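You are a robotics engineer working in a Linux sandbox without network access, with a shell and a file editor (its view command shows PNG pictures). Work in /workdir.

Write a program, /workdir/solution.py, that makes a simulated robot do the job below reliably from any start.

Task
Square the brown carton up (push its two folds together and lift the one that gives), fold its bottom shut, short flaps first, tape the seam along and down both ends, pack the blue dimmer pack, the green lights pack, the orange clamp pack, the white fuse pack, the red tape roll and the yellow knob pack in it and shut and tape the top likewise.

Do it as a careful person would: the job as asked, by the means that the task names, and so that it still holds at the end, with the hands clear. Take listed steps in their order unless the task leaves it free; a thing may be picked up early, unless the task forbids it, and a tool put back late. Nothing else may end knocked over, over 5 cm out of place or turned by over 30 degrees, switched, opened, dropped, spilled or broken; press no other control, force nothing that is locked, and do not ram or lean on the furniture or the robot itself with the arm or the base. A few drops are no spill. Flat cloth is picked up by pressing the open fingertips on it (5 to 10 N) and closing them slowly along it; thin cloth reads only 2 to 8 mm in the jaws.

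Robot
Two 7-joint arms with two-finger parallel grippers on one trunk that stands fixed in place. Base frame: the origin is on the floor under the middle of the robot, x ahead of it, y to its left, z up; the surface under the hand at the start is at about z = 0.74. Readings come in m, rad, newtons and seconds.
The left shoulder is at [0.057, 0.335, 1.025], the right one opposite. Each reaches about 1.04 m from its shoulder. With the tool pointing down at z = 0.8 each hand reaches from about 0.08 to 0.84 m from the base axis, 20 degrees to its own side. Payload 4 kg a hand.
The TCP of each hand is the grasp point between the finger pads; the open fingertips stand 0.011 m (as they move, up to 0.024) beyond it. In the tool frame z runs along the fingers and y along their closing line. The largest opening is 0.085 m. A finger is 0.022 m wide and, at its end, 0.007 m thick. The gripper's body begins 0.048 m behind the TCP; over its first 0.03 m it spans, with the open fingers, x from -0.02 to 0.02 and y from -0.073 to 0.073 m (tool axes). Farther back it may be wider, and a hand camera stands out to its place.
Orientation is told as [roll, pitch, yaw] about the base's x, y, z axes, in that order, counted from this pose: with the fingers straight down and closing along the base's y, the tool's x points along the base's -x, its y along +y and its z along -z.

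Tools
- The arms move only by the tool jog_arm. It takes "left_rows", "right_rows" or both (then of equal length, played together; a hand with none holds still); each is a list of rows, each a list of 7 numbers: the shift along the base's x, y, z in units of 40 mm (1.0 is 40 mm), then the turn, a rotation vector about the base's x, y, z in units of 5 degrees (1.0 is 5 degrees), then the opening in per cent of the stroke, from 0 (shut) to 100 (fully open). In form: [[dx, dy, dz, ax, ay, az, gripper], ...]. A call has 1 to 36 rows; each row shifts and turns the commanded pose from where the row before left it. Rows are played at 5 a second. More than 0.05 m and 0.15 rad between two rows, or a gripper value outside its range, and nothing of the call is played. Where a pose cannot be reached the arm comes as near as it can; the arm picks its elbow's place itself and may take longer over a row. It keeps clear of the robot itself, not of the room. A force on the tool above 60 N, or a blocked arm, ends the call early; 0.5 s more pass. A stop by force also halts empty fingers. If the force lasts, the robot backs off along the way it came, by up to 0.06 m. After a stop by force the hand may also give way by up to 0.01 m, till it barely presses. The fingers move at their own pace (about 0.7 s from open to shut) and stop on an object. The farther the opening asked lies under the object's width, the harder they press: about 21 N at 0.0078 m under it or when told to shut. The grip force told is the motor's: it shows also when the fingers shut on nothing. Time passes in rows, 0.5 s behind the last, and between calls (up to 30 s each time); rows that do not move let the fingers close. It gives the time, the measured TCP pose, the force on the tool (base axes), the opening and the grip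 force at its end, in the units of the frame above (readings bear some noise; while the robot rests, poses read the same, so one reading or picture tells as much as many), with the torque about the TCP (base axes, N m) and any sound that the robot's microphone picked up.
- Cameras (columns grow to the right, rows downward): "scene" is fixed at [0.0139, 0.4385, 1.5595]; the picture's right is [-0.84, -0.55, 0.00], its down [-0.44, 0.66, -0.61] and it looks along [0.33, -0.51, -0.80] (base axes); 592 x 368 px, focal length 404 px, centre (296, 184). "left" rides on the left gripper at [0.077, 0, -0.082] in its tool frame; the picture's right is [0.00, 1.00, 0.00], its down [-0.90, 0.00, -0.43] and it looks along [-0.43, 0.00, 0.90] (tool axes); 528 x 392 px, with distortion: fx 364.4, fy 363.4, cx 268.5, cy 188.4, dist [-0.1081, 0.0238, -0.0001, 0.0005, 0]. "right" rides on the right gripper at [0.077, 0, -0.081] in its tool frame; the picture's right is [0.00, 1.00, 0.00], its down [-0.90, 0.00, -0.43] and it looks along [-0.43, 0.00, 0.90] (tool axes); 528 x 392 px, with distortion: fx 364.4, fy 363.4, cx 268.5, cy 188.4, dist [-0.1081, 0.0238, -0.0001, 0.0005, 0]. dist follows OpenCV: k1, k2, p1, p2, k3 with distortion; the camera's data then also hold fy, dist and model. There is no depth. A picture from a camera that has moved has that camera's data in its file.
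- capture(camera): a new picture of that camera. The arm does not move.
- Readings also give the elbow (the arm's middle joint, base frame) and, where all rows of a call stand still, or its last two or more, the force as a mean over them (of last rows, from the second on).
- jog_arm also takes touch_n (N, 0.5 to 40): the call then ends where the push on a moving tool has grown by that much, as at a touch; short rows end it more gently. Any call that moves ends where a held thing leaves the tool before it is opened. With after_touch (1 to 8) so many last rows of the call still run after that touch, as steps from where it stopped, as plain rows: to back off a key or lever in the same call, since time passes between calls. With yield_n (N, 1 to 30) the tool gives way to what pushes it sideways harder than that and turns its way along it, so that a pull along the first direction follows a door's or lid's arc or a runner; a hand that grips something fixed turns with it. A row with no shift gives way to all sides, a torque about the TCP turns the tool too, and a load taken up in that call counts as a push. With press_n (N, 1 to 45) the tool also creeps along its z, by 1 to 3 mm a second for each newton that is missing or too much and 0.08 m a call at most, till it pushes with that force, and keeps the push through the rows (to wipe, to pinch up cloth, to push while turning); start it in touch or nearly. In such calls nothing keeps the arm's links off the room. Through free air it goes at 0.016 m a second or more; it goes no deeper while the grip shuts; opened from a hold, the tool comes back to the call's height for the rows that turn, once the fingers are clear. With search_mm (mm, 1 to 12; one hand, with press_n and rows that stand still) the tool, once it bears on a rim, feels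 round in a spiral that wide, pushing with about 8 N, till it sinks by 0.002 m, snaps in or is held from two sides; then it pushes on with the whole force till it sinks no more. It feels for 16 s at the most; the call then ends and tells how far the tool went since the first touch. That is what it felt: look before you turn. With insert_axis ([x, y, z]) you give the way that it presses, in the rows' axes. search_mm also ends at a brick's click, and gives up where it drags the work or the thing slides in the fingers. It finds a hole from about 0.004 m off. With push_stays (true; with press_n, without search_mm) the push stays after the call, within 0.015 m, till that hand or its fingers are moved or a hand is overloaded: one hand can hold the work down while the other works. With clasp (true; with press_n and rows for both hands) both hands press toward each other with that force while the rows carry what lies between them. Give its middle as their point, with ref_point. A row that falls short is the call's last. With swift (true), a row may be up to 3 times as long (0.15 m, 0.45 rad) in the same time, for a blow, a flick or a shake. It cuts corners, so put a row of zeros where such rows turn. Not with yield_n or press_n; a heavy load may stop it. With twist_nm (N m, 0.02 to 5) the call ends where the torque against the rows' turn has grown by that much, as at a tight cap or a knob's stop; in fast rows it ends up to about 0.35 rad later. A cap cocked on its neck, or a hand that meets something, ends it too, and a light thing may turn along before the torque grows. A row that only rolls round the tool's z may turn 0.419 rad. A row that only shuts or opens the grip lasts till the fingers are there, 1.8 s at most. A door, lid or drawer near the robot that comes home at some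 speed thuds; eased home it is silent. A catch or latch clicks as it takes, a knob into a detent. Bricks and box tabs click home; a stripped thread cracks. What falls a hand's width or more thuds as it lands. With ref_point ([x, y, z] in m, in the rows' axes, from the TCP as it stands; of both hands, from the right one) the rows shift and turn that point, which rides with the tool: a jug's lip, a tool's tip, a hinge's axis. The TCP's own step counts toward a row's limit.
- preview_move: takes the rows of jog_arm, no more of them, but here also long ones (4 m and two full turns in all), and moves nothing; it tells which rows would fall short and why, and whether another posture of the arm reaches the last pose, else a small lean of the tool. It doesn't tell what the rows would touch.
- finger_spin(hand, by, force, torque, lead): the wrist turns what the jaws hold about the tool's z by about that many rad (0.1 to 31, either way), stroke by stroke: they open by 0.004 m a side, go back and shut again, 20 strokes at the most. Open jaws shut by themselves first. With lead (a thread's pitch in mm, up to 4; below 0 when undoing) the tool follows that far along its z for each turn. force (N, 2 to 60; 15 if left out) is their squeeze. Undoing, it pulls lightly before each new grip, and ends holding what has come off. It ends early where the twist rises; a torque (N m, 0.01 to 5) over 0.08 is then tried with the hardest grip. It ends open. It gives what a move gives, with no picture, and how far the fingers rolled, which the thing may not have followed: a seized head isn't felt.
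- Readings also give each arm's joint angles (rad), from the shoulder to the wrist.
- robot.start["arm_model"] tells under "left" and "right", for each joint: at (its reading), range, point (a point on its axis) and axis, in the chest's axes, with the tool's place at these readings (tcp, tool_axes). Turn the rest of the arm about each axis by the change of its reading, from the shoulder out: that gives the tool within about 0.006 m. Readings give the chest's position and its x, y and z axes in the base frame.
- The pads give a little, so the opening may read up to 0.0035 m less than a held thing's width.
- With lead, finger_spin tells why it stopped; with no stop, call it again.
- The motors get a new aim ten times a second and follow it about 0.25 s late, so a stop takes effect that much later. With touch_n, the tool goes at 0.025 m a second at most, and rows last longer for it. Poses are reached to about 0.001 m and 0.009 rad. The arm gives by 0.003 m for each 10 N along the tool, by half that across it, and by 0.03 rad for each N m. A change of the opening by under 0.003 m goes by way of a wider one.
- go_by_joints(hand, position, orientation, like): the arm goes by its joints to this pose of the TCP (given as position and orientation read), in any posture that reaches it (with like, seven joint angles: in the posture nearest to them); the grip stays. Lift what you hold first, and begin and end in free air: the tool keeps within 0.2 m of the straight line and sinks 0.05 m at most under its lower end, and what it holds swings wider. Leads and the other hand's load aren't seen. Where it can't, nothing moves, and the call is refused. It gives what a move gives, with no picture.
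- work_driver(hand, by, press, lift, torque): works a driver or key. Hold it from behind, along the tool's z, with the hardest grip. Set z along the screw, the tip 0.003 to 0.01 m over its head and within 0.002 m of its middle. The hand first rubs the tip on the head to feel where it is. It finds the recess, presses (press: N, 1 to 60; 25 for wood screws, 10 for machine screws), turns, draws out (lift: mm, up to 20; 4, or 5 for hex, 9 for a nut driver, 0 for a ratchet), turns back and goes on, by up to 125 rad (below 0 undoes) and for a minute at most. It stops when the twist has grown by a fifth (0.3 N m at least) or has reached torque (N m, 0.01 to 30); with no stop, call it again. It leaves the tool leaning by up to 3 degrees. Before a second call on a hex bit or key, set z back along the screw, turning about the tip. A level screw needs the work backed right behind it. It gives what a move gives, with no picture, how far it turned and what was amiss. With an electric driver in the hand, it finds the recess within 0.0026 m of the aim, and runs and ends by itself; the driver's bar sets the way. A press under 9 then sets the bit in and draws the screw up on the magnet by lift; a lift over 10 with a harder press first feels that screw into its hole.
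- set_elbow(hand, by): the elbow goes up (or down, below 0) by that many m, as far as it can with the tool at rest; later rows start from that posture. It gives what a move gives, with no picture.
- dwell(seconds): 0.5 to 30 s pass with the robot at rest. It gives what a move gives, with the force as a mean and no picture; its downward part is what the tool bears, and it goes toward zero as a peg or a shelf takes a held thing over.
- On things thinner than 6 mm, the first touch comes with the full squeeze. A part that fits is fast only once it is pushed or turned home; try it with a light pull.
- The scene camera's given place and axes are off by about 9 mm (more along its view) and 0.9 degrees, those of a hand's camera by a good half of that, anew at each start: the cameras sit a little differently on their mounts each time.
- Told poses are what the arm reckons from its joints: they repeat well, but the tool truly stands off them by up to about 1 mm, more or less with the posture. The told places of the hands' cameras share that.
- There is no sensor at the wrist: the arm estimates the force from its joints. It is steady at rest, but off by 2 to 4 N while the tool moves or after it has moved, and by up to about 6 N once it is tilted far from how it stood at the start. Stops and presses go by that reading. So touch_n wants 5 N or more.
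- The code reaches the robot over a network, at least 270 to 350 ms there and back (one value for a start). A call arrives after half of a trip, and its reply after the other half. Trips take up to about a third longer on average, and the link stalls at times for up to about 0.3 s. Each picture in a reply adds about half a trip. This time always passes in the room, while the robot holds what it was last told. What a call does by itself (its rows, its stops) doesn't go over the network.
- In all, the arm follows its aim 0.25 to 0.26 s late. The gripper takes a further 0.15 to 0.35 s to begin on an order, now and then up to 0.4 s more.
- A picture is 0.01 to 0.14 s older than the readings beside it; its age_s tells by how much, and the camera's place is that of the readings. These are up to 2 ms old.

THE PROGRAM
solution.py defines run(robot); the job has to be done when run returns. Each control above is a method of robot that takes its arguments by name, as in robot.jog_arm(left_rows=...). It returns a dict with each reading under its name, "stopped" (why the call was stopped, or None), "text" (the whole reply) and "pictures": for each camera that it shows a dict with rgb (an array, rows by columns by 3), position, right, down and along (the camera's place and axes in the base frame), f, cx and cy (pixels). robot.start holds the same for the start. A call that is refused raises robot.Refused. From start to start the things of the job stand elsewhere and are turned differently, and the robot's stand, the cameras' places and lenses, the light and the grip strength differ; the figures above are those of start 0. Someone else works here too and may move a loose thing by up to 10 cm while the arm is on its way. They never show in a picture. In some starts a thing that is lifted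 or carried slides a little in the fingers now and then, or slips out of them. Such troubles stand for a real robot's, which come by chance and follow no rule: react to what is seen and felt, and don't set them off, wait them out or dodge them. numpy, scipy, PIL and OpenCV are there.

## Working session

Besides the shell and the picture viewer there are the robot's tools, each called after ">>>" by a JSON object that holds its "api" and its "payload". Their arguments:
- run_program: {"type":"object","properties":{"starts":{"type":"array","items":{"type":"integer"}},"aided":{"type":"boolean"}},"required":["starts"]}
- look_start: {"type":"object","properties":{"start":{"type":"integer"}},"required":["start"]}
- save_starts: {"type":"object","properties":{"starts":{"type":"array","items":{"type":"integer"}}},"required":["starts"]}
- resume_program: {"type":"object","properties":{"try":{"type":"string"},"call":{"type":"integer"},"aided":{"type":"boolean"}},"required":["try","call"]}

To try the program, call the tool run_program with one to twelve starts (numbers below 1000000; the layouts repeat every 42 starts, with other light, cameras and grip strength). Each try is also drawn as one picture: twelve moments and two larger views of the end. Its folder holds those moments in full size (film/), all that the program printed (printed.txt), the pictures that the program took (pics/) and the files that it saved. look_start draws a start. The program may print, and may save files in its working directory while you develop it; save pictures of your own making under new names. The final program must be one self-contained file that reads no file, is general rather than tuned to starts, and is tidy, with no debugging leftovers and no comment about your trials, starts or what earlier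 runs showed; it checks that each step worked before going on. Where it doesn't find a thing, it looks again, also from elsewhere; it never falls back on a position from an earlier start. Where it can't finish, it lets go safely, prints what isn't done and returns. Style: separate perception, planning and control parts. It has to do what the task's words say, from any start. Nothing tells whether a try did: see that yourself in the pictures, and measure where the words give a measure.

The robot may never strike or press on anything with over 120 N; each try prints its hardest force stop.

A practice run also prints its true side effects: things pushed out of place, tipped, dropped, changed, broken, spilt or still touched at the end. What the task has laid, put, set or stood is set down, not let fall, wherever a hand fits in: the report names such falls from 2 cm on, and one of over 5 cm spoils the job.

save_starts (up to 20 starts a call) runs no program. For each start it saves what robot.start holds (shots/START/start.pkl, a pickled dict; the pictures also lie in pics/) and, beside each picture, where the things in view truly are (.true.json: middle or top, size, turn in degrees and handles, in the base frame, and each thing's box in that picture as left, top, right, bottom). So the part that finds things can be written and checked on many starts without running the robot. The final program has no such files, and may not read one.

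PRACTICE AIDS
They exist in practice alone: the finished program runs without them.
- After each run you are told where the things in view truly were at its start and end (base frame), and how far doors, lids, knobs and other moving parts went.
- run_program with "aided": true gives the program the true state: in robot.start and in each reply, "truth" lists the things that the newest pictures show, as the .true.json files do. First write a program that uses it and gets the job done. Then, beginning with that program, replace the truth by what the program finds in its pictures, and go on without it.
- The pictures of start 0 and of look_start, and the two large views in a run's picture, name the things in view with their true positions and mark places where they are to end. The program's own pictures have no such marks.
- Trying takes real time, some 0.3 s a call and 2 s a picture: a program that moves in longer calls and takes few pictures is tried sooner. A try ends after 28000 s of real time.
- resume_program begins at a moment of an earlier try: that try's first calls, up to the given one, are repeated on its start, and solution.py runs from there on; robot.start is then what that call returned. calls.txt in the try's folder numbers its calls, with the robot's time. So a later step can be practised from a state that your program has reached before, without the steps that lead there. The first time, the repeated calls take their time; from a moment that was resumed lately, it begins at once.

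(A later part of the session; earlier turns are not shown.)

```bash
cd /workdir; cat src/f_steps.py
```

```text
# ---------------------------------------------------------------- the steps

TRIES = 3


class Job:
    """The steps of the job, and what is known of where the things are."""

    def __init__(self, robot):
        self.room = Room()
        self.planner = Planner(robot.start, self.room)
        self.arms = Arms(robot, self.planner)
        self.mounts = dict.fromkeys(HANDS, np.eye(4))       # how each camera sits off its told place
        self.poses = {}
        self.carton, self.shape = FLAT, usual_shape(FLAT)
        self.sight = None           # the view in which a thing was last found
        self.grip = None            # the hand's pose in the gun's frame, while it holds the gun

    @property
    def box(self):
        return self.poses['carton']

    # -------- looking and reaching

    def note(self, thing, pose, shape=None):
        self.poses[thing.name] = pose
        self.room.put(thing.name, pose @ frame(thing.middle), thing.size)
        if thing.name == 'carton':
            self.carton, self.shape = thing, usual_shape(thing) if shape is None else shape

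    def free_hands(self):
        return [hand for hand in HANDS if hand not in self.arms.holding]

    def park(self, *hands):
        for hand in hands:
            self.arms.approach(parking(hand, place(self.poses.get('carton', frame()))), opening=STROKE)

    def approach(self, moves, touches=(), opening=None, busy=()):
        """Go to the start of a move; if there is no way, get the free hands out of the way first."""
        ways = self.arms.approach(moves, touches, opening)
        if ways is None:
            self.park(*(hand for hand in self.free_hands() if hand not in busy))
            ways = self.arms.approach(moves, touches, opening)
        if ways is None:
            raise Trouble('the arms find no way to do it')
        return ways

    def view(self, camera):
        arms = self.arms
        view = View(arms.picture(camera), self.mounts[camera])
        for hand in HANDS:
            if hand == camera:
                for corners in finger_hulls(arms.width(hand)):
                    view.hide_hull(apply(arms.pose(hand), corners))
            else:
                view.hide_balls(self.planner.chains[hand].balls(arms.joints(hand), arms.load[hand]))
        return view

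    def find(self, thing, hands=HANDS, turn=25):
        """Look where the thing should be; what is not as expected has to be borne out by a look from elsewhere."""
        near, views = self.poses[thing.name], []
        for attempt in range(TRIES + 2):
            point = vec(*apply(near, thing.middle)[:2], apply(near, thing.corners).max(0)[2])
            distance = 0.18 + 0.7 * thing.size.max() + 0.03 * attempt
            yaw = yaw_of(near) + 90 * (thing is FLAT) + 40 * attempt
            hand, = self.approach([viewing(h, point, distance, yaw) for h in hands if h in self.free_hands()], opening=STROKE)
            self.sight = self.view(hand)
            views = views[-1:] + [self.sight]
            fit = locate(thing, views, near, (0.115 + 0.03 * attempt,) * 2, min(90, turn + 15 * attempt))
            if fit:
                self.note(thing, fit.pose, fit.shape)
                if fit.seen > 0.7 and distance_of(thing, fit.pose, near) < 0.02:
                    return fit.pose
                near = fit.pose
        raise Trouble(f'the {thing.name} is not to be seen as it should be')

    def reach_for(self, thing, moves, touches, opening, hands=HANDS):
        """Go to the start of the move that `moves` lays out for the thing's pose, and see that it is still there."""
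        tolerance = 0.006
        for _ in range(TRIES + 1):
            pose = self.poses[thing.name]
            ways = self.approach(moves(pose), touches, opening)
            views = [self.view(hand) for hand in ways if hand in self.free_hands()]
            moved = moved_by(thing, views, pose, self.shape if thing.name == 'carton' else ())
            if moved <= tolerance:
                return ways
            if distance_of(thing, self.find(thing, hands), pose) < 0.004:
                tolerance = moved + 0.006       # it only seemed so from close by
        raise Trouble(f'the {thing.name} does not stay in its place')

    def survey(self):
        """Look over the table from many sides, which also tells how the hands' cameras sit; note what stands on it."""
        views = {hand: [] for hand in HANDS}

        def look(**sights):
            moves = {hand: surveying((x, y, TABLE_Z), yaw, pitch) for hand, (x, y, yaw, pitch) in sights.items()}
            both = self.arms.approach(moves, opening=STROKE)
            for hand in moves:
                if both or self.arms.approach({hand: moves[hand]}, opening=STROKE):
                    views[hand].append(self.view(hand))

        def find_table():
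            seen = views['left'] + views['right']
            front = table_front(seen)
            end = front and table_end(seen, front)
            if end:
                self.room.front_x, self.room.wall_y = front, end + 0.02
            return bool(end)

        for ahead in (0.0, 0.12, 0.24):
            look(left=(0.4 + ahead, 0.06, 0, 0), right=(0.4 + ahead, -0.37, 0, 0))
            look(left=(0.32 + ahead, 0.06, 180, 10), right=(0.38 + ahead, -0.7, -90, -18))
            look(right=(0.32 + ahead, -0.42, 180, 10))
            if find_table():
                break
        else:
            raise Trouble("the table's corner is not to be seen")
        for yaw, pitch in ((90, 0), (180, 10), (-90, 0), (0, -20)):
            x, y = self.room.front_x + 0.2, self.room.wall_y
            look(left=(x, y + 0.83, yaw, pitch), right=(x, y + 0.36, -yaw, pitch))
        for hand in HANDS:
            self.mounts[hand] = mount_error(views[hand])
            for view in views[hand]:
                view.pose = view.told @ self.mounts[hand]
        find_table()
        self.find_things(views['left'][-5:], views['right'][-5:])

    def find_things(self, left, right):
        """Search the views of each side for what stands there; what they don't show gets a look of its own."""
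        def search(thing, views, near, reach, turn):
            fit = locate(thing, views, near, reach, turn)
            self.note(thing, fit.pose if fit else near)
            return fit.pose if fit else self.find(thing, turn=turn)

        x, y = self.room.front_x, self.room.wall_y
        self.room.put('clutter', frame((x + 0.45, y + 1.2, TABLE_Z)), (0.34, 0.44, 0.18))
        leaflet = search(LEAFLET, left + right, stand(x + 0.36, y + 0.53, 0, LEAFLET), (0.1, 0.15), 20)
        self.room.put(LEAFLET.name, leaflet @ frame(R=ry(LEAN)) @ frame((0.06, 0, 0.14)), (0.12, 0.44, 0.34))
        search(FLAT, left + right, stand(x + 0.18, y + 0.62, 0, FLAT), (0.12, 0.2), 40)
        search(GUN, right, stand(x + 0.35, y + 0.2, 0, GUN), (0.15, 0.17), 45)
        board = search(GOODS_BOARD, left, stand(x + 0.18, y + 0.87, 45, GOODS_BOARD), (0.13, 0.17), 90)
        for good in GOODS:
            search(good, left, stand(*place(board)[:2], 0, good, TABLE_Z + BOARD), (0.17, 0.17), 90)

    # -------- choosing where to work

    def clearance(self, thing, pose):
        """Cost of the thing standing so near to other things, or to the table's edge."""
        points = apply(pose, thing.low + thing.size * np.array(list(itertools.product(np.linspace(0, 1, 5), repeat=3))))
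        gap = self.room.gap(np.column_stack([points, np.zeros(len(points))]), ('table', 'carton')).min()
        return shortfall(gap, 0.04, 0.008, 0.03) + shortfall(points[:, 0].min() - self.room.front_x, 0.025, -0.01, 0.03)

    def easiest(self, thing, spots, costs, count=1):
        """The best spots for the carton: `costs` yields, part by part, the cost of the work at a spot."""
        best = []
        for pose in spots:
            total, bound = self.clearance(thing, pose), best[-1][0] if len(best) == count else BARRED
            for cost in costs(pose) if total < bound else ():
                total += cost
                if total >= bound:
                    break
            if total < bound:
                best = sorted(best + [(total, pose)], key=lambda pair: pair[0])[:count]
        if not best:
            raise Trouble('there is no room on the table that the arms reach')
        return [pose for _, pose in best]

    def spots(self, thing, yaws):
        xs = self.room.front_x + np.arange(0.1, 0.3, 0.02)
        ys = self.room.wall_y + np.arange(0.38, 0.72, 0.025)
        return [stand(x, y, yaw, thing) for x in xs for y in ys for yaw in yaws]

    def station(self, thing):
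        """Where the carton is best shut and taped."""
        tape, load = taping(GUN_GRIP), gun_load(GUN_GRIP)
        moves = [short_flaps(self.shape, thing is TUBE), straddling(), steadying(), long_flaps(self.shape),
                 reaching_sides() if thing is TUBE else keeping_short_flaps()]

        def costs(pose):
            if thing is OPEN:
                yield max(shortfall(outside(thing, pose, place(self.poses[good.name])), 0.11, 0.05, 0.04) for good in GOODS)
            yield 2 * self.planner.ease_of(placed(tape, pose), ('carton', 'tape gun'), load)
            for move in moves:
                yield self.planner.ease_of(placed(move, pose), ('carton',))

        def tape_cost(pose):
            return self.planner.rate_pair(placed(starting_tape(GUN_GRIP), pose), ('carton', 'tape gun'), {'left': NO_LOAD, 'right': load})

        return min(self.easiest(thing, self.spots(thing, range(0, 71, 5)), costs, 12), key=lambda pose: sum(costs(pose)) + tape_cost(pose))

    # -------- the carton

    def lay_ready(self):
        """Slide the flat carton to where there is room to square it."""
        move = squaring()
        for _ in range(TRIES):
            flat = self.find(FLAT)
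            spots = [flat] + [stand(self.room.front_x + x, self.room.wall_y + y, 0, FLAT)
                              for x in np.arange(0.12, 0.22, 0.015) for y in np.arange(0.55, 0.68, 0.015)]

            def costs(pose):
                yield self.clearance(LYING, self.lying(pose)) + (0 if pose is flat else 0.6) + abs(yaw_of(pose)) / 12
                yield self.planner.ease_of(placed(move, pose), ('carton', 'table'))

            goal, = self.easiest(FLAT, spots, costs)
            if offset(goal, flat) < 0.012:
                return
            ways = self.reach_for(FLAT, lambda pose: dragging(pose, goal), ('carton', 'table'), STROKE)
            self.arms.follow(ways, 'above').follow(ways, 'press', 0.04).play()
            report(self.arms, 'pressed')
            self.arms.follow(ways, 'drag', 0.08, 0.3).pause(ways, 1).follow(ways, 'clear', 0.15).play()
            self.note(FLAT, goal)
        raise Trouble('the flat carton does not slide into place')

    @staticmethod
    def lying(flat):
        """The pose of the squared carton that comes of a flat one."""
        return flat @ frame((0, -0.11, WIDTH / 2 + CARD), rz(90) @ rx(-90))

    def square_up(self):
        arms = self.arms
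        for higher in (0, 0.0015, -0.0015, 0.003):
            self.lay_ready()
            ways = self.reach_for(FLAT, lambda pose: placed(squaring(higher), pose), ('carton', 'table'),
                                  {'left': CLASP_OPENING, 'right': STROKE})
            arms.follow(ways, 'above').follow(ways, 'down', 0.06).play()
            report(arms, 'down')
            idle = {h: arms.force(h) for h in HANDS}
            arms.follow(ways, 'push', 0.03).play()
            report(arms, 'push')
            arms.follow(ways, 'open', 0.03).play()
            report(arms, 'open')
            push = (arms.force('left') - idle['left'] - arms.force('right') + idle['right']) @ self.box[:3, 1] / 2
            say('push', push); push = 10 if SPY.mock else push
            if 3 < push < 28:
                break
            arms.move({h: shifted(arms.aim[h], self.box[:3, 1] * 0.04 * SIDE[h]) for h in HANDS}, 0.06)
            arms.follow(ways, 'hover').play()
        else:
            raise Trouble('its fold does not rise')
        arms.follow(ways, 'rise', 0.07).follow(ways, 'level', 0.05, 0.5).follow(ways, 'leave')
        arms.follow(ways, 'over', 0.07).pause(HANDS, 10).follow(ways, 'back', 0.1).play()
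        self.note(LYING, self.lying(self.box))
        self.find(LYING)

    def carry(self, moves, thing):
        """Do a two-handed carry, after which the carton should be `thing`."""
        arms = self.arms
        ways = self.reach_for(self.carton, moves, ('carton',), CLASP_OPENING)
        arms.follow(ways, 'near').follow(ways, 'clasp', 0.05).play()
        report(arms, 'clasped')
        arms.follow(ways, 'course', 0.12, 0.5).follow(ways, 'land', 0.04).play()
        report(arms, 'landed')
        arms.follow(ways, 'part', 0.05).follow(ways, 'clear').play()
        self.note(thing, ways['left'].goal)
        self.find(thing)

    def stand_up(self):
        station = self.station(TUBE)

        def costs(pose):
            yield 3 * norm(place(pose) - place(station)) + 3 * norm(place(pose) - place(self.box))
            yield self.planner.ease_of(standing_up(self.box, pose), ('carton',))

        goals = self.easiest(TUBE, self.spots(TUBE, (85,)), costs, 3)
        self.carry(lambda pose: [standing_up(pose, goal) for goal in goals], TUBE)
        self.swing_to(station)

    def swing_to(self, goal):
        arms = self.arms
        for _ in range(TRIES):
            lift = 0.01 if self.carton.shut else 0.03
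            ways = self.reach_for(self.carton, lambda pose: swinging(pose, goal, lift), ('carton',), 0.045)
            arms.follow(ways, 'pinch', 0.1).play()
            arms.pause(ways, 1, 0).play()
            report(arms, 'pinched')
            arms.follow(ways, 'lift', 0.05).follow(ways, 'course', 0.1, 0.5).follow(ways, 'land', 0.05).play()
            self.note(self.carton, goal)
            arms.pause(ways, 4, 0.04).move({h: arms.aim[h] @ frame((0, 0, -0.07)) for h in ways})
            if offset(self.find(self.carton), goal) < 0.03:
                return
        raise Trouble('the carton does not come to where it can be shut')

    def spread_long_flaps(self):
        ways = self.reach_for(self.carton, lambda pose: placed(spreading(self.shape), pose), ('carton',), 0)
        self.arms.follow(ways, 'inside', 0.1).follow(ways, 'spread', 0.06).pause(HANDS, 3).play()
        report(self.arms, 'spread')
        self.arms.follow(ways, 'back', 0.12).play()
        self.look_at_carton(self.carton)

    def look_at_carton(self, state):
        self.note(state, self.box)
        self.park('right')
        self.find(state, ('left',))

    def fold(self, state, push):
        """Push flaps in, again if need be, till the carton is seen in the state wanted."""
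        for _ in range(TRIES):
            push()
            self.look_at_carton(state)
            if (self.shape - usual_shape(state))[1:].min() > -22:
                return
        raise Trouble('its flaps do not stay folded')

    def push_short_flaps(self):
        """Both hands push at once, so that the light carton stays where it is."""
        arms, caught = self.arms, False
        for _ in range(TRIES):
            if caught or self.shape[2::2].max() > -3:
                self.spread_long_flaps()
            ways = self.reach_for(self.carton, lambda pose: placed(short_flaps(self.shape, not self.carton.shut), pose), ('carton',), 0)
            arms.follow(ways, 'beside').play()
            caught = arms.follow(ways, 'start').play(touch_n=12)
            report(arms, 'start')
            if not caught:
                arms.follow(ways, 'fold', 0.07).pause(HANDS, 20).follow(ways, 'back', 0.12).play()
                return
            arms.follow(ways, 'beside', 0.06).follow(ways, 'hover').play()
        raise Trouble('its short flaps catch on the long ones')

    def push_long_bottom_flaps(self):
        ways = self.reach_for(self.carton, lambda pose: placed(long_flaps(self.shape), pose), ('carton',), 0)
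        self.push_flaps(ways).pause(HANDS, 10).follow(ways, 'back', 0.12).play()

    def push_long_top_flaps(self):
        """The left hand keeps the short flaps down till the first long one lies on them."""
        arms = self.arms
        keep = self.reach_for(self.carton, lambda pose: placed(keeping_short_flaps(), pose), ('carton',), STROKE, ('left',))
        arms.follow(keep, 'press', 0.08).play()
        report(arms, 'kept')
        right = self.approach(placed(long_flaps(self.shape, ('right',)), self.box), ('carton',), 0, busy=keep)
        self.push_flaps(right).follow(keep, 'hover', 0.15).play()
        left = self.approach(placed(long_flaps(self.shape, ('left',)), self.box), ('carton',), 0, busy=right)
        self.push_flaps(left).pause(left, 10).play()
        report(arms, 'long')
        arms.follow({**left, **right}, 'back', 0.12).play()

    def push_flaps(self, ways):
        return self.arms.follow(ways, 'beside').follow(ways, 'start', 0.07).follow(ways, 'fold', 0.07)

    def fold_bottom(self):
        self.fold(BOTTOM_BEGUN, self.push_short_flaps)
        self.fold(BOTTOM_FOLDED, self.push_long_bottom_flaps)

    def fold_top(self):
        self.fold(TOP_BEGUN, self.push_short_flaps)
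        self.fold(TOP_FOLDED, self.push_long_top_flaps)

    def turn_over(self):
        def costs(pose):
            yield 3 * norm(place(pose) - place(self.box)) + self.clearance(TUBE, pose @ frame(R=ry(90)))
            yield self.planner.ease_of(turning_over(self.box, pose), ('carton',))

        middles = self.easiest(BOTTOM_TAPED, self.spots(BOTTOM_TAPED, (-20, -5, 10, 25)), costs, 3)
        self.carry(lambda pose: [turning_over(pose, middle) for middle in middles], OPEN)
        self.swing_to(self.station(OPEN))
        self.spread_long_flaps()

    # -------- the tape

    def see_gun_grip(self):
        grip = in_hand(GUN, self.view('right'), self.arms.pose('right'), GUN_GRIP); grip = GUN_GRIP
        self.grip, self.arms.load['right'] = grip, gun_load(grip)

    def take_gun(self):
        arms = self.arms
        self.find(GUN, ('right',))
        ways = self.reach_for(GUN, lambda pose: placed(taking_gun(), pose), ('tape gun', 'table'), 0.055, ('right',))
        arms.follow(ways, 'above').follow(ways, 'grip', 0.05).play()
        arms.grasp('right', HANDLE, HANDLE - 0.0035)
        report(arms, 'gripped')
        arms.follow(ways, 'swivel', 0.05).play()
        arms.grasp('right', HANDLE)
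        arms.follow(ways, 'lift', 0.1).play()
        report(arms, 'lifted'); say(arms.read['right_grasp_force'])
        self.room.drop(GUN.name)
        self.see_gun_grip()

    def lay_gun(self):
        arms = self.arms
        self.see_gun_grip()
        ways = self.approach(placed(laying_gun(self.grip), self.poses[GUN.name]), ('table',))
        arms.follow(ways, 'above', 0.12).follow(ways, 'lower', 0.04)
        arms.release('right', 0.055)
        arms.follow(ways, 'clear').play()
        self.note(GUN, self.poses[GUN.name])

    def press_on(self, goal, inward, lag):
        """Move the gun to `goal`, and on till the hand lags so far behind its aim. Returns the extra shift."""
        extra = 0.0
        for _ in range(TRIES):
            self.arms.move({'right': shifted(goal, inward * extra)}, 0.03)
            roller = inverse(self.grip)
            missing = lag - (place(self.arms.aim['right'] @ roller) - place(self.arms.pose('right') @ roller)) @ inward
            say('lag', round(lag - missing, 4), extra); missing = 0 if SPY.mock else missing
            if abs(missing) < 0.0015:
                break
            extra = np.clip(extra + missing, -0.006, 0.012)
        return frame(inward * extra)

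    def tape(self, thing):
        arms = self.arms
        self.do(self.take_gun)
        ways = self.reach_for(self.carton, lambda pose: placed(starting_tape(self.grip), pose), ('carton',),
                              {'left': STRADDLE_OPENING, 'right': 0})
        box, along = self.box, self.box[:3, 0]
        hold, gun = ways['left'], ways['right']
        middle, near = gun.then
        in_hand(GUN, self.view('right'), arms.pose('right'), GUN_GRIP)
        arms.move({'left': hold['press'][0]}, 0.06)
        report(arms, 'straddled')
        arms.move({'right': gun['beside']}, 0.08)
        arms.heard.clear()
        extra = self.press_on(gun['press'][0], -along, 0.0095)
        report(arms, 'far')
        arms.add({'right': extra @ gun['leg']}, 0.04).add({'right': extra @ gun['corner']}, 0.03).move({'right': gun['along']}, 0.05)
        report(arms, 'half')
        arms.add({'left': [raised(arms.aim['left'], 0.035), shifted(raised(arms.aim['left'], 0.06), box[:3, 1] * 0.18)]}, 0.15)
        arms.set_elbow_for('right', middle, ('carton',))
        arms.move({'right': middle['along']}, 0.05, 0.3)
        report(arms, 'along')
        arms.set_elbow_for('right', near, ('carton',))
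        hold = self.approach(placed(steadying(), box), ('carton',), HOLD_OPENING)
        arms.follow(hold, 'press', 0.05).play()
        report(arms, 'steadied')
        in_hand(GUN, self.view('right'), arms.pose('right'), GUN_GRIP)
        arms.move({'right': near['corner']}, 0.03)
        extra = self.press_on(near['press'][0], along, 0.006)
        report(arms, 'near')
        arms.move({'right': extra @ near['leg']}, 0.03)
        report(arms, 'leg')
        arms.move({'right': extra @ near['cut']}, 0.03, 0.2)
        report(arms, 'cut')
        say(arms.heard)
        arms.add({'right': near['leave']}, 0.06).follow(hold, 'hover', 0.1).play()
        say(arms.heard)
        self.note(thing, box)
        self.park('left')
        self.lay_gun()
        self.find(thing)
        say('seam', seam_taped(self.sight, self.box))
        self.check_tape()

    def check_tape(self):
        for end in (1, -1):
            point, out = apply(self.box, (end * END, 0, RIM - 0.02)), self.box[:3, 0] * end
            ways = self.arms.approach([viewing(h, point, 0.24, yaw_of(self.box) + 90, out) for h in HANDS], opening=STROKE)
            for hand in ways or ():
                view = self.view(hand)
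                say('tape', end, seam_taped(view, self.box), leg_length(view, self.box, end))

    # -------- the goods

    def pack(self, good):
        arms = self.arms
        width = good.size[1]
        touches = ('goods board', *(g.name for g in GOODS))

        def moves(pose):
            ways = packing(good, pose, self.box)
            for way in ways:
                way.cost += self.planner.squeeze([way[stage][0] for stage in ('hover', 'grip')], ('table', *touches))
            return [{hand: ways} for hand in HANDS]

        ways = self.reach_for(good, moves, ('carton', *touches), width + 0.024)
        hand, = ways
        arms.follow(ways, 'above').follow(ways, 'grip', 0.06).play()
        arms.grasp(hand, width)
        report(arms, 'gripped ' + good.name)
        arms.follow(ways, 'lift', 0.15).follow(ways, 'course').play()
        slip = inverse(good_grip(good)) @ in_hand(good, self.view(hand), arms.pose(hand), good_grip(good))
        arms.add({hand: ways[hand]['near'] @ slip}, 0.12).move({hand: ways[hand]['put'] @ slip}, 0.04)
        report(arms, 'put')
        arms.release(hand, width + 0.01)
        arms.follow(ways, 'clear', 0.15).play()
        self.room.drop(good.name)
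        packed(self, good, hand)

    # -------- the whole job

    def draw_back(self):
        """Lift the hands straight off the work."""
        arms = self.arms
        arms.forget_queue()
        low = [hand for hand in HANDS if place(arms.aim[hand])[2] < TABLE_Z + 0.26]
        if low:
            arms.move({hand: raised(arms.aim[hand], 0.1) for hand in low}, 0.1)

    def do(self, step):
        """Do a step; after a mishap, take it up again."""
        for attempt in range(1, TRIES + 1):
            try:
                return step()
            except Trouble as trouble:
                say('TROUBLE', trouble, [f.name for f in traceback.extract_tb(trouble.__traceback__)][2:]); report(self.arms)
                self.draw_back()
                if attempt == TRIES:
                    raise

    def steps(self):
        yield 'find the things', self.survey
        yield 'square the carton up', self.square_up
        yield 'stand it bottom up', self.stand_up
        yield 'fold its bottom shut', self.fold_bottom
        yield 'tape its bottom', lambda: self.tape(BOTTOM_TAPED)
        yield 'turn it over', self.turn_over
        for good in GOODS:
            yield 'pack the ' + good.name, lambda good=good: self.pack(good)
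        yield 'fold its top shut', self.fold_top
        yield 'tape its top', lambda: self.tape(TOP_TAPED)
        yield 'take the hands away', lambda: self.park(*HANDS)
```

```bash
cd /workdir; cat src/a_geometry.py src/c_moves.py
```

```text
"""Square up a flat carton, shut and tape its bottom, pack six goods, shut and tape its top.

Parts: geometry, planning (kinematics, room, posture choice), control (the two arms),
perception (what the cameras show) and the steps of the job.
Lengths are in metres, angles in degrees; poses are 4 x 4 matrices in the base frame.
"""
import copy
import functools
import itertools
import re
from collections import namedtuple

import cv2
import numpy as np
from scipy import ndimage, optimize
from scipy.spatial.transform import Rotation

# ---------------------------------------------------------------- geometry

HANDS = ('left', 'right')
SIDE = {'left': 1, 'right': -1}
OTHER = {'left': 'right', 'right': 'left'}
DOWN = np.diag([-1.0, 1.0, -1.0])   # tool axes with the fingers straight down
EX, EY, EZ = np.eye(3)
TABLE_Z = 0.74
STROKE = 0.085                      # largest opening of a gripper
FINGER = 0.011                      # half the width of a finger

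inverse = np.linalg.inv
norm = np.linalg.norm


class Trouble(Exception):
    """A step did not work."""


class Lost(Trouble):
    """A hand does not hold what it should."""


def vec(*values):
    return np.array(values, float)


def unit(v):
    return v / norm(v)


def sin(a):
    return np.sin(np.radians(a))


def cos(a):
    return np.cos(np.radians(a))


def atan2(y, x):
    return np.degrees(np.arctan2(y, x))


def wrap(a, period=360):
    return (a + period / 2) % period - period / 2


def about(axis, a):
    return Rotation.from_rotvec(np.radians(a) * axis).as_matrix()


def rx(a):
    return about(EX, a)


def ry(a):
    return about(EY, a)


def rz(a):
    return about(EZ, a)


def frame(p=(0, 0, 0), R=np.eye(3)):
    M = np.eye(4)
    M[:3, :3], M[:3, 3] = R, p
    return M


def place(M):
    return M[:3, 3]


def yaw_of(M):
    return atan2(M[1, 0], M[0, 0])


def apply(M, points):
    return np.asarray(points, float) @ M[:3, :3].T + M[:3, 3]


def shifted(M, step):
    return frame(step) @ M


def raised(M, by):
    return shifted(M, (0, 0, by))


def with_point(point, R, offset):
    """The pose with axes R whose own point `offset` lies at `point`."""
    return frame(np.asarray(point, float) - R @ np.asarray(offset, float), R)


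def axes_from(z, x):
    """Axes with the given z, and x as near to the given one as can be."""
    z = unit(np.asarray(z, float))
    x = unit(x - z * (x @ z))
    return np.column_stack([x, np.cross(z, x), z])


def turn_between(A, B):
    """Rotation vector (rad) from pose A to pose B."""
    return Rotation.from_matrix(B[:3, :3] @ A[:3, :3].T).as_rotvec()


def blend(A, B, share):
    R = Rotation.from_rotvec(turn_between(A, B) * share).as_matrix() @ A[:3, :3]
    return frame(place(A) + (place(B) - place(A)) * share, R)


def pieces(A, B, step, turn):
    """How many pieces of at most `step` m and `turn` rad lead from A to B."""
    return max(1, int(np.ceil(max(norm(place(B) - place(A)) / step, norm(turn_between(A, B)) / turn) - 1e-6)))


def refine(*paths, step=0.04, turn=0.16):
    """Paths of equal length, cut into short pieces together."""
    fine = [[path[0]] for path in paths]
    for i in range(1, len(paths[0])):
        n = max(pieces(path[i - 1], path[i], step, turn) for path in paths)
        for path, out in zip(paths, fine):
            out += [blend(path[i - 1], path[i], (j + 1) / n) for j in range(n)]
    return fine


def tip_depth(opening):
    """How far the fingertips stand beyond the TCP at this opening."""
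    return float(np.interp(opening, (0, 0.02, 0.045, 0.065, STROKE), (0.024, 0.0235, 0.021, 0.017, 0.011)))



# ---------------------------------------------------------------- the things

LENGTH, WIDTH, HEIGHT = 0.2, 0.14, 0.101    # the carton, between its creases
CARD = 0.0035
FLAP = 0.07
RIM = HEIGHT / 2                            # these four count from the carton's middle
TOP = RIM + CARD / 2
END = LENGTH / 2 + CARD
FLOOR = 0.0055 - RIM
TAPE = 0.048                                # width of the tape
ROLLER = 0.012                              # radius of the tape gun's roller
HANDLE = 0.022                              # thickness of its handle
GUN_HALF = 0.029                            # half the gun's thickness
BOARD = 0.011                               # thickness of the board under the goods
LEAN = 30                                   # of the leaflet, which stands behind the carton


class Thing:
    """A thing, or one state of it, and the block that it fills in its own frame."""

    def __init__(self, name, low, high):
        self.name, self.low, self.high = name, vec(*low), vec(*high)
        self.middle, self.size = (self.low + self.high) / 2, self.high - self.low
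        self.corners = np.array(list(itertools.product(*zip(low, high))))


class Carton(Thing):
    """The squared carton: whether its lower end is shut, and how far the flaps of its upper end are folded in."""

    def __init__(self, shut, short, long):
        below, above = 0.002 if shut else FLAP, max(CARD, FLAP * cos(long))
        super().__init__('carton', (-END, -WIDTH / 2 - CARD, -RIM - below), (END, WIDTH / 2 + CARD, RIM + above))
        self.shut, self.short, self.long = shut, short, long


class Good(Thing):
    """A good, and its place in the carton: how far along the seam, and how high over the floor."""

    def __init__(self, name, size, along, base):
        super().__init__(name, -vec(*size) / 2, vec(*size) / 2)
        self.along, self.base = along, base


FLAT = Thing('carton', (-RIM - FLAP, -LENGTH / 2 - WIDTH, 0), (RIM + FLAP, LENGTH / 2, 0.013))
LYING, TUBE = Carton(False, 0, 0), Carton(False, 0, 0)
BOTTOM_BEGUN, BOTTOM_FOLDED, BOTTOM_TAPED = Carton(False, 90, 0), Carton(False, 90, 48), Carton(False, 90, 90)
OPEN, TOP_BEGUN, TOP_FOLDED, TOP_TAPED = Carton(True, 0, 0), Carton(True, 61, 0), Carton(True, 80, 48), Carton(True, 90, 90)
GUN = Thing('tape gun', (-0.295, -0.012, -GUN_HALF), (0.012, 0.113, GUN_HALF))
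GOODS_BOARD = Thing('goods board', (-0.145, -0.1, 0), (0.145, 0.1, BOARD))
LEAFLET = Thing('leaflet', (0, -0.21, 0), (0.193, 0.21, 0.265))
GOODS = (Good('blue dimmer pack', (0.072, 0.05, 0.04), -0.044, 0),
         Good('green lights pack', (0.076, 0.052, 0.04), 0.046, 0),
         Good('orange clamp pack', (0.06, 0.042, 0.03), -0.06, 0.04),
         Good('white fuse pack', (0.054, 0.036, 0.022), 0.003, 0.04),
         Good('red tape roll', (0.054, 0.054, 0.019), 0.003, 0.062),
         Good('yellow knob pack', (0.046, 0.046, 0.028), 0.061, 0.04))


def stand(x, y, yaw, thing, level=TABLE_Z):
    """The pose of a thing that stands on the table."""
    return frame((x, y, level - thing.low[2]), rz(yaw))


def offset(A, B, reach=0.12):
    """How far a thing's points, up to `reach` from its middle, lie apart at two poses."""
    return norm(place(A) - place(B)) + reach * norm(turn_between(A, B))


def distance_of(thing, A, B):
    """The same for a thing's ends; a roll's turn does not count."""
    return offset(A, B, 0 if 'roll' in thing.name else thing.size.max() / 2)


def outside(thing, pose, point):
    """How far a point lies outside a thing."""
    return norm(np.maximum(np.abs(apply(inverse(pose), point) - thing.middle) - thing.size / 2, 0))


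# ---------------------------------------------------------------- planning: the moves
# A move is a dict of the ways in which each hand can do its part, mostly in the frame of the thing worked on.
# The flat carton's frame lies on the table under the middle of its lower long wall, y toward the left fold.
# The squared carton's frame is in its middle, x along the seam, z toward the end that is being worked on.
# The tape gun's frame is in its roller, x toward the nose, y toward the roll.

CLASP_OPENING = 0.06
STRADDLE_OPENING = 0.07
HOLD_OPENING = 0.04
TURNING_STYLES = ((1, 33, 60), (1, 33, 72), (1, 47, 60), (1, 47, 72), (1, 60, 72), (-1, 60, 33), (-1, 60, 47), (-1, 60, 60))

GUN_PICK = frame((-0.188, 0.0335, 0), ry(-14) @ rz(180) @ DOWN)             # the hand on the lying gun
GUN_GRIP = frame((-0.1946, 0.0335, -0.005), ry(-35.7) @ rz(180) @ DOWN)     # with the handle's end against the palm
GUN_NOSE = vec(0.012, 0, -GUN_HALF)
GUN_BALLS = np.array([(0, 0, 0, 0.028), (-0.05, 0.025, 0, 0.035), (-0.105, 0.058, 0, 0.06), (-0.16, 0.035, 0, 0.03),
                      (-0.24, 0.0335, 0, 0.02), (-0.285, 0.0335, 0, 0.027)])


def gun_load(grip):
    return np.column_stack([apply(inverse(grip), GUN_BALLS[:, :3]), GUN_BALLS[:, 3]])


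def sighting(point, distance, R):
    """The hand's pose at which a point lies `distance` from its camera, amid what the fingers leave clear of the picture."""
    return with_point(point, R @ DOWN, (0.077 - distance * sin(16), 0, distance * cos(16) - 0.082))


def surveying(point, yaw, pitch):
    return [Way(abs(more) / 40, view=sighting(point, distance, rz(yaw) @ ry(pitch + more)))
            for distance, more in ((0.43, 0), (0.41, 12), (0.45, -12))]


def viewing(hand, point, distance, yaw, side=None):
    """Look at a point from above, or from `side`; best with the picture's rows along the bearing `yaw`."""
    tilts = (0, 15, 30) if side is None else (50, 35)
    side = unit(vec(0.06 - point[0], 0.335 * SIDE[hand] - point[1], 0)) if side is None else side
    return {hand: [Way(cost + abs(tilt - tilts[0]) / 60,
                       view=sighting(point, distance + more, about(np.cross(EZ, side), tilt) @ rz(yaw + turn) @ ry(10)))
                   for turn, cost, more in ((-90, 0, 0), (90, 0, 0), (0, 0.3, 0.03), (180, 0.3, 0.03)) for tilt in tilts]}


def parking(hand, work):
    """Hold the hand high on its own side, well away from the place of work."""
    spots = [vec(x, y * SIDE[hand], 1.12) for x, y in ((0.4, 0.36), (0.36, 0.46), (0.32, 0.56), (0.28, 0.66))]
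    return {hand: [Way(abs(turn) / 400 + 0.1 * i + 8 * max(0, 0.42 - norm((spot - work)[:2])), park=frame(spot, rz(turn) @ DOWN))
                   for i, spot in enumerate(spots) for turn in (0, -90, 90, 180)]}


def dragging(start, goal):
    """Slide the flat carton over the table under the open fingertips of both hands; failing that, of one."""
    def way(y, turn, lean, cost):
        def tips(z):
            return with_point((0, y, z), rz(turn) @ ry(-lean) @ DOWN, (-FINGER * np.sign(lean), 0, tip_depth(STROKE)))

        return Way(cost + lean / 100, hover=start @ tips(0.12), above=start @ tips(0.025), press=start @ tips(0.004),
                   drag=course @ tips(0.004), clear=goal @ tips(0.1))

    course = [blend(start, goal, share) for share in np.linspace(0, 1, 4)]
    return [{hand: [way(y, turn * SIDE[hand], lean, cost) for turn, lean in ((0, 0), (0, 20), (-50, 20), (-90, 20))] for hand, y in spots.items()}
            for cost, spots in ((0, {'left': 0.04, 'right': -0.18}), (12, {'right': -0.07}), (12, {'left': -0.07}))]


def squaring(higher=0.0):
    """Push the folds together till the right one rises, lead it up and then past upright, as card springs back."""
    def left(y, lean):
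        return with_point((0, y, 2 * FINGER * sin(lean)), rx(-lean) @ rz(-90) @ DOWN, (-FINGER, 0, tip_depth(CLASP_OPENING)))

    def right(y, z, lean, finger, yaw):
        side = finger * (STROKE / 2 + 0.001 * (finger + 1)) * cos(yaw)
        return with_point((0, y, z), rx(lean) @ rz(yaw) @ DOWN, (0, side, tip_depth(STROKE)))

    def inward(a):
        return np.interp(a, (8, 20, 45), (0.025, 0.008, 0.002)), 0.11 * (1 - cos(a))

    def backing(a):
        return left(LENGTH / 2 - sum(inward(a)), np.interp(a, (20, 50, 90), (9, 13, 26)))

    def lifting(a, yaw):
        press, slide = inward(a)
        rise = WIDTH * sin(a) + np.interp(a, (8, 20, 90), (0.0087 + higher, 0.0024, -0.001))
        return right(-LENGTH / 2 - slide + press - WIDTH * cos(a), rise, 25, -1, yaw)

    def leaning(a, lean, yaw):
        return right(-LENGTH / 2 - 0.115 + STROKE - WIDTH * cos(a), 0.0035 + 0.137 * sin(a), lean, 1, yaw)

    opening, rising, over = (4, 8, 12, 16, 20), (30, 45, 60, 75, 90), np.linspace(99, 137, 5)
    near, up = left(LENGTH / 2 + 0.007, 9), backing(90)
    away = shifted(up, (0, 0.16, 0.24))
    ways = {'left': [Way(hover=raised(near, 0.12), above=raised(near, 0.02), down=near, push=backing(0),
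                         open=[backing(a) for a in opening], rise=[backing(a) for a in rising], level=[up] * 2,
                         leave=[shifted(up, (0, 0.03, 0)), away], over=[away] * 5, back=[away] * 3)], 'right': []}
    for yaw in (0, 180):
        near, up = right(-LENGTH / 2 - WIDTH - 0.010, 0.0087 + higher, 25, -1, yaw), leaning(90, 0, yaw)
        ways['right'].append(Way(
            hover=raised(near, 0.12), above=raised(near, 0.02), down=near, push=lifting(0, yaw),
            open=[lifting(a, yaw) for a in opening], rise=[lifting(a, yaw) for a in rising],
            level=[leaning(90, 25, yaw), up], leave=[up] * 2, over=[leaning(a, 0, yaw) for a in over],
            back=[leaning(115, 0, yaw), up, raised(up, 0.08)]))
    return ways


def wall_grip(normal, lean, slant, side, point):
    """Both fingertips on a wall; the hand stands `slant` degrees off it, toward `lean`, and may rock past 90."""
    R = axes_from(-(normal * sin(slant) + lean * cos(slant)), side * (normal * cos(slant) - lean * sin(slant)))
    edge = np.sign(cos(slant))
    return with_point(point + lean * FINGER * edge, R, (-FINGER * side * edge, 0, tip_depth(CLASP_OPENING)))


def clasping(course, goal, axis, half, middle, styles):
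    """Clasp the carton by the two walls that face along `axis` and lead it through `course`.

    A style is the direction that the hand leans to, the side of its camera and its slant at each pose.
    """
    ways = {hand: [] for hand in HANDS}
    for hand, (lean, side, slants) in itertools.product(HANDS, styles):
        normal, slants = axis * SIDE[hand], np.broadcast_to(slants, len(course))
        grips = [pose @ wall_grip(normal, lean, slant, side, middle + normal * (half - 0.006)) for pose, slant in zip(course, slants)]
        near, part = (shifted(grips[i], course[i][:3, :3] @ normal * 0.028) for i in (0, -1))
        ways[hand].append(Way(goal=goal, hover=raised(near, 0.1), near=near, clasp=grips[0], course=grips[1:-1],
                              land=grips[-1], part=part, clear=raised(part, 0.1)))
    return ways


def skimming(poses, corners, lifts):
    """The poses with the carton's lowest corner so far over the table."""
    return [raised(pose, TABLE_Z + lift - apply(pose, corners)[:, 2].min())
            for pose, lift in zip(poses, np.broadcast_to(lifts, len(poses)))]


def standing_up(start, goal):
    poses = skimming([blend(start, goal, share) for share in np.linspace(0, 1, 10)], TUBE.corners, 0.015)
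    leans = [EZ * sin(a) - EY * cos(a) for a in (20, 40, 60, 80)]
    styles = [(lean, side, slant) for lean in leans for side, slant in ((1, 33), (1, 47), (-1, 66))]
    return clasping([start] + poses + [goal], goal, EX, END, vec(0, 0, 0), styles)


def turning_over(start, middle):
    """Bring the carton to the pose `middle`, and turn it there end over end."""
    poses = [blend(start, middle, share) for share in np.linspace(0, 1, 4)]
    poses += [middle @ frame(R=ry(a)) for a in np.linspace(0, 180, 13)[1:]]
    shares = np.r_[np.zeros(5), np.linspace(0, 1, 13)[1:], 1]
    lifts = np.interp(shares[1:-1], (0, 0.3, 0.8, 1), (0.015, 0.05, 0.06, 0.03))
    course = [start] + skimming(poses, BOTTOM_TAPED.corners, lifts) + skimming(poses[-1:], BOTTOM_TAPED.corners, 0)
    styles = [(EZ, side, np.interp(shares, (0, 0.3, 0.7, 1), (first, 80, 100, 180 - last)))
              for side, first, last in TURNING_STYLES]
    return clasping(course, course[-1] @ frame(R=ry(180)), EY, WIDTH / 2 + CARD, EZ * -0.028, styles)


def reaching_sides():
    """The first part of turning the carton over."""
    return {hand: [Way(hover=way['hover'], near=way['near']) for way in ways]
            for hand, ways in turning_over(np.eye(4), np.eye(4)).items()}


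def swinging(start, goal, lift):
    """Pinch a long flap and swing the empty carton round by it; one move for each hand."""
    course = [raised(blend(start, goal, share), lift) for share in np.linspace(0, 1, 5)]
    grips = [frame((0, side * (WIDTH + CARD) / 2, RIM + 0.05), ry(pitch) @ rz(turn) @ DOWN)
             for side, turn, pitch in itertools.product((-1, 1), (0, 180), (0, -25, 25))]
    back = frame((0, 0, -0.07))
    return [{hand: [Way(hover=start @ grip @ back, pinch=start @ grip, lift=course[0] @ grip, course=course[1:] @ grip,
                        land=goal @ grip, clear=goal @ grip @ back) for grip in grips]} for hand in ('right', 'left')]


def hinge_of(side):
    """For the carton's sides in the order +x, +y, -x, -y: the outward direction, and the middle of the upper flap's crease."""
    outward = rz(90 * side) @ EX
    return outward, outward * vec(LENGTH + CARD, WIDTH + CARD, 0) / 2 + EZ * (RIM if side % 2 else RIM - CARD)


def leaning_out(outward, lean, aside):
    return about(outward, aside) @ axes_from(-(EZ * cos(lean) + outward * sin(lean)), outward)


def folding(side, shape, last, radius, leans):
    """Push a flap in with shut fingers. `leans` holds choices of (outward, sideways) lean of the hand."""
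    def tip(angle, lean, aside):
        run, face = EZ * cos(angle) - outward * sin(angle), outward * cos(angle) + EZ * sin(angle)
        R = leaning_out(outward, np.interp(angle, (110, 135), (lean, min(lean, 9))), aside)
        point = hinge + run * np.interp(angle, (0, 90), (0.05, radius)) + face * (CARD / 2 + FINGER * abs(face @ R[:, 0]))
        return with_point(point, R, (0, 0, tip_depth(0)))

    (outward, hinge), first = hinge_of(side), min(shape[1 + side], 0)
    return [Way(abs(lean[1]) / 100 + 0.4 * (lean[0] < 10), hover=shifted(tip(first, *lean), outward * 0.025 + EZ * 0.04),
                beside=shifted(tip(first, *lean), outward * 0.025), start=[tip(0, *lean), tip(24, *lean)],
                fold=[tip(a, *lean) for a in np.linspace(24, last, 8)[1:]],
                back=[tip(a, *lean) for a in np.linspace(last, 40, 5)[1:]] + [shifted(tip(40, *lean), outward * 0.04 + EZ * 0.06)])
            for lean in leans]


def short_flaps(shape, empty):
    """In the empty carton they can be folded so far that they stay level."""
    last, leans = (152, ((15, 0), (2, 0))) if empty else (112, ((15, 0), (15, -20), (2, 0), (2, -20)))
    return {hand: folding(1 - SIDE[hand], shape, last, 0.05, leans) for hand in HANDS}


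def long_leans(hand):
    return (30, 0), (45, 0), (30, -20 * SIDE[hand]), (30, 20 * SIDE[hand])


def long_flaps(shape, hands=HANDS):
    return {hand: folding(2 - SIDE[hand], shape, 97, 0.04, long_leans(hand)) for hand in hands}


def spreading(shape):
    """Bend both long flaps a little outward from inside, so that the short ones pass between them."""
    def ways(side, leans):
        def finger(angle, lean, aside):
            edge = hinge + (FLAP + CARD / 2) * (EZ * cos(angle) - outward * sin(angle))
            return with_point(edge - outward * CARD / 2, leaning_out(outward, lean, aside), (FINGER, 0, tip_depth(0) - 0.02))

        (outward, hinge), first = hinge_of(side), max(shape[1 + side], 0) + 12
        return [Way(abs(lean[1]) / 100, hover=raised(finger(first, *lean), 0.06), inside=finger(first, *lean),
                    spread=[finger(0, *lean), finger(-22, *lean)], back=[finger(5, *lean), raised(finger(5, *lean), 0.05)]) for lean in leans]

    return {hand: ways(2 - SIDE[hand], long_leans(hand)) for hand in HANDS}


def pressing(spot, depth, opening, turns, height=0.09):
    """The left hand's fingertips come down on a spot of the carton's top, with any of the turns given."""
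    return {'left': [Way(cost, **{stage: with_point((*spot, TOP + z), R @ DOWN, (0, 0, tip_depth(opening)))
                                  for stage, z in (('hover', height), ('press', -depth))}) for R, cost in turns]}


def keeping_short_flaps():
    return pressing((0, 0.028), 0.009, STROKE, [(rx(-3) @ rz(-90), 0), (rx(-10) @ rz(-90), 0.3)])


def straddling():
    """Hold both long flaps down, a finger on each."""
    turns = [(rz(yaw) @ ry(-lean), abs(yaw) / 150) for yaw, lean in ((0, 8), (0, 15), (-25, 8), (-25, 15), (-40, 22))]
    return pressing((-0.047, 0), 0.007, STRADDLE_OPENING, turns, 0.07)


def steadying():
    """Hold the carton down behind the gun."""
    turns = [(rz(yaw) @ rx(-lean) @ rz(-90), yaw / 150 + abs(lean - 30) / 50) for yaw in (0, 30) for lean in (30, 45)]
    return pressing((0.045, 0.02), 0.007, HOLD_OPENING, turns, 0.05)


def taping(grip):
    """Roll up the far end, along the seam and down the near end, and tilt the blade into the tape."""
    def at(*marks):
        return [frame((x, 0, TOP + z), ry(pitch) @ rx(90)) @ grip for x, z, pitch in marks]

    out, on = END + ROLLER, ROLLER - 0.004
    middle = Way(along=at((0.03, on, 86), (0, on, 74), (-0.03, on - 0.002, 62), (-0.06, on - 0.004, 50), (-0.09, on - 0.006, 38)))
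    near = Way(corner=at((-0.09, on - 0.006, 38), (0.002 - END, on, 37), (-out, on + 0.003, 37), (-out - 0.009, 0.002, 37),
                         (-out - 0.008, -0.014, 37)),
               press=at((0.008 - out, -0.014, 37)), leg=at((0.008 - out, -0.046, 37)), cut=at((0.008 - out, -0.046, 55)),
               leave=at((-out - 0.012, -0.044, 56), (-out - 0.025, -0.036, 66), (-out - 0.03, -0.01, 70)))
    return {'right': [Way(then=(middle, near), hover=at((out + 0.015, 0.08, 68)),
                          beside=at((out + 0.018, 0.03, 74), (out + 0.018, -0.015, 86), (out + 0.015, -0.048, 86)),
                          press=at((out - 0.014, -0.048, 86)), leg=at((out - 0.014, -0.01, 86)),
                          corner=at((out - 0.005, 0.004, 86), (END + 0.003, ROLLER, 86), (END - 0.006, on + 0.003, 86), (END - 0.016, on, 86)),
                          along=at((0.03, on, 86)))]}


def starting_tape(grip):
    """The left hand holds the flaps down while the right one begins to tape."""
    move = taping(grip)
    rest = len(move['right'][0].path) - 1
    return {'left': [Way(way.cost, hover=way['hover'], press=[way['press'][0]] * rest) for way in straddling()['left']], **move}


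def tilted_gun(grip, angle):
    """The hand's pose when it keeps its pitch while the gun, held by `grip`, turns about its nose on the table."""
    return frame(GUN_NOSE + ry(angle) @ (place(grip) - GUN_NOSE), GUN_PICK[:3, :3])


def taking_gun():
    """Lift the handle with a light grip, so that the gun swivels till the handle's end rests against the palm."""
    swivel = [tilted_gun(GUN_PICK, a) for a in range(5, 31, 5)]
    return {'right': [Way(hover=raised(GUN_PICK, 0.12), above=raised(GUN_PICK, 0.03), grip=GUN_PICK, swivel=swivel,
                          lift=raised(swivel[-1], 0.13))]}


def laying_gun(grip):
    tilt = np.degrees(np.arcsin(grip[0, 2]) - np.arcsin(GUN_PICK[0, 2]))
    lower = [tilted_gun(grip, a) for a in np.linspace(tilt, 0.6, 5)]
    return {'right': [Way(hover=raised(lower[0], 0.1), above=raised(lower[0], 0.01), lower=lower, clear=raised(lower[-1], 0.12))]}


def good_grip(good):
    """The hand on a good, across its width; it leans so that it keeps clear of the carton's end."""
    _, width, height = good.size
    pitch = np.interp(abs(good.along), (0.02, 0.021, 0.045, 0.062), (-12, 12, 12, 20))
    grip = with_point((0, 0, height / 2 - min(0.022, height - 0.006)), ry(pitch) @ rz(180) @ DOWN,
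                      (FINGER * np.sign(pitch), 0, tip_depth(width)))
    grip[0, 3] = 0.012 * sin(pitch)
    return grip


def packing(good, pose, box):
    """Take a good and set it on its place in the carton: the ways, for either hand."""
    length, width, height = good.size
    grip, high, ways = good_grip(good), place(box)[2] + RIM + FLAP + 0.06, []
    for facing in (0 if good.along < 0 else 180,) if abs(good.along) > 0.02 else (0, 180):
        put = box @ frame((good.along, 0, FLOOR + good.base + height / 2 + 0.001), rz(facing)) @ grip
        over = raised(put, high - place(put)[2])
        for turn in range(0, 360, 180 if length != width else 90):
            pick = pose @ frame(R=rz(turn)) @ grip
            up = blend(pick, over, 0.15)
            up[2, 3] = high
            ways.append(Way(hover=raised(pick, 0.1), above=raised(pick, 0.03), grip=pick, lift=raised(pick, 0.07),
                            course=[up, over], near=raised(put, 0.02), put=put, clear=over))
    return ways
```

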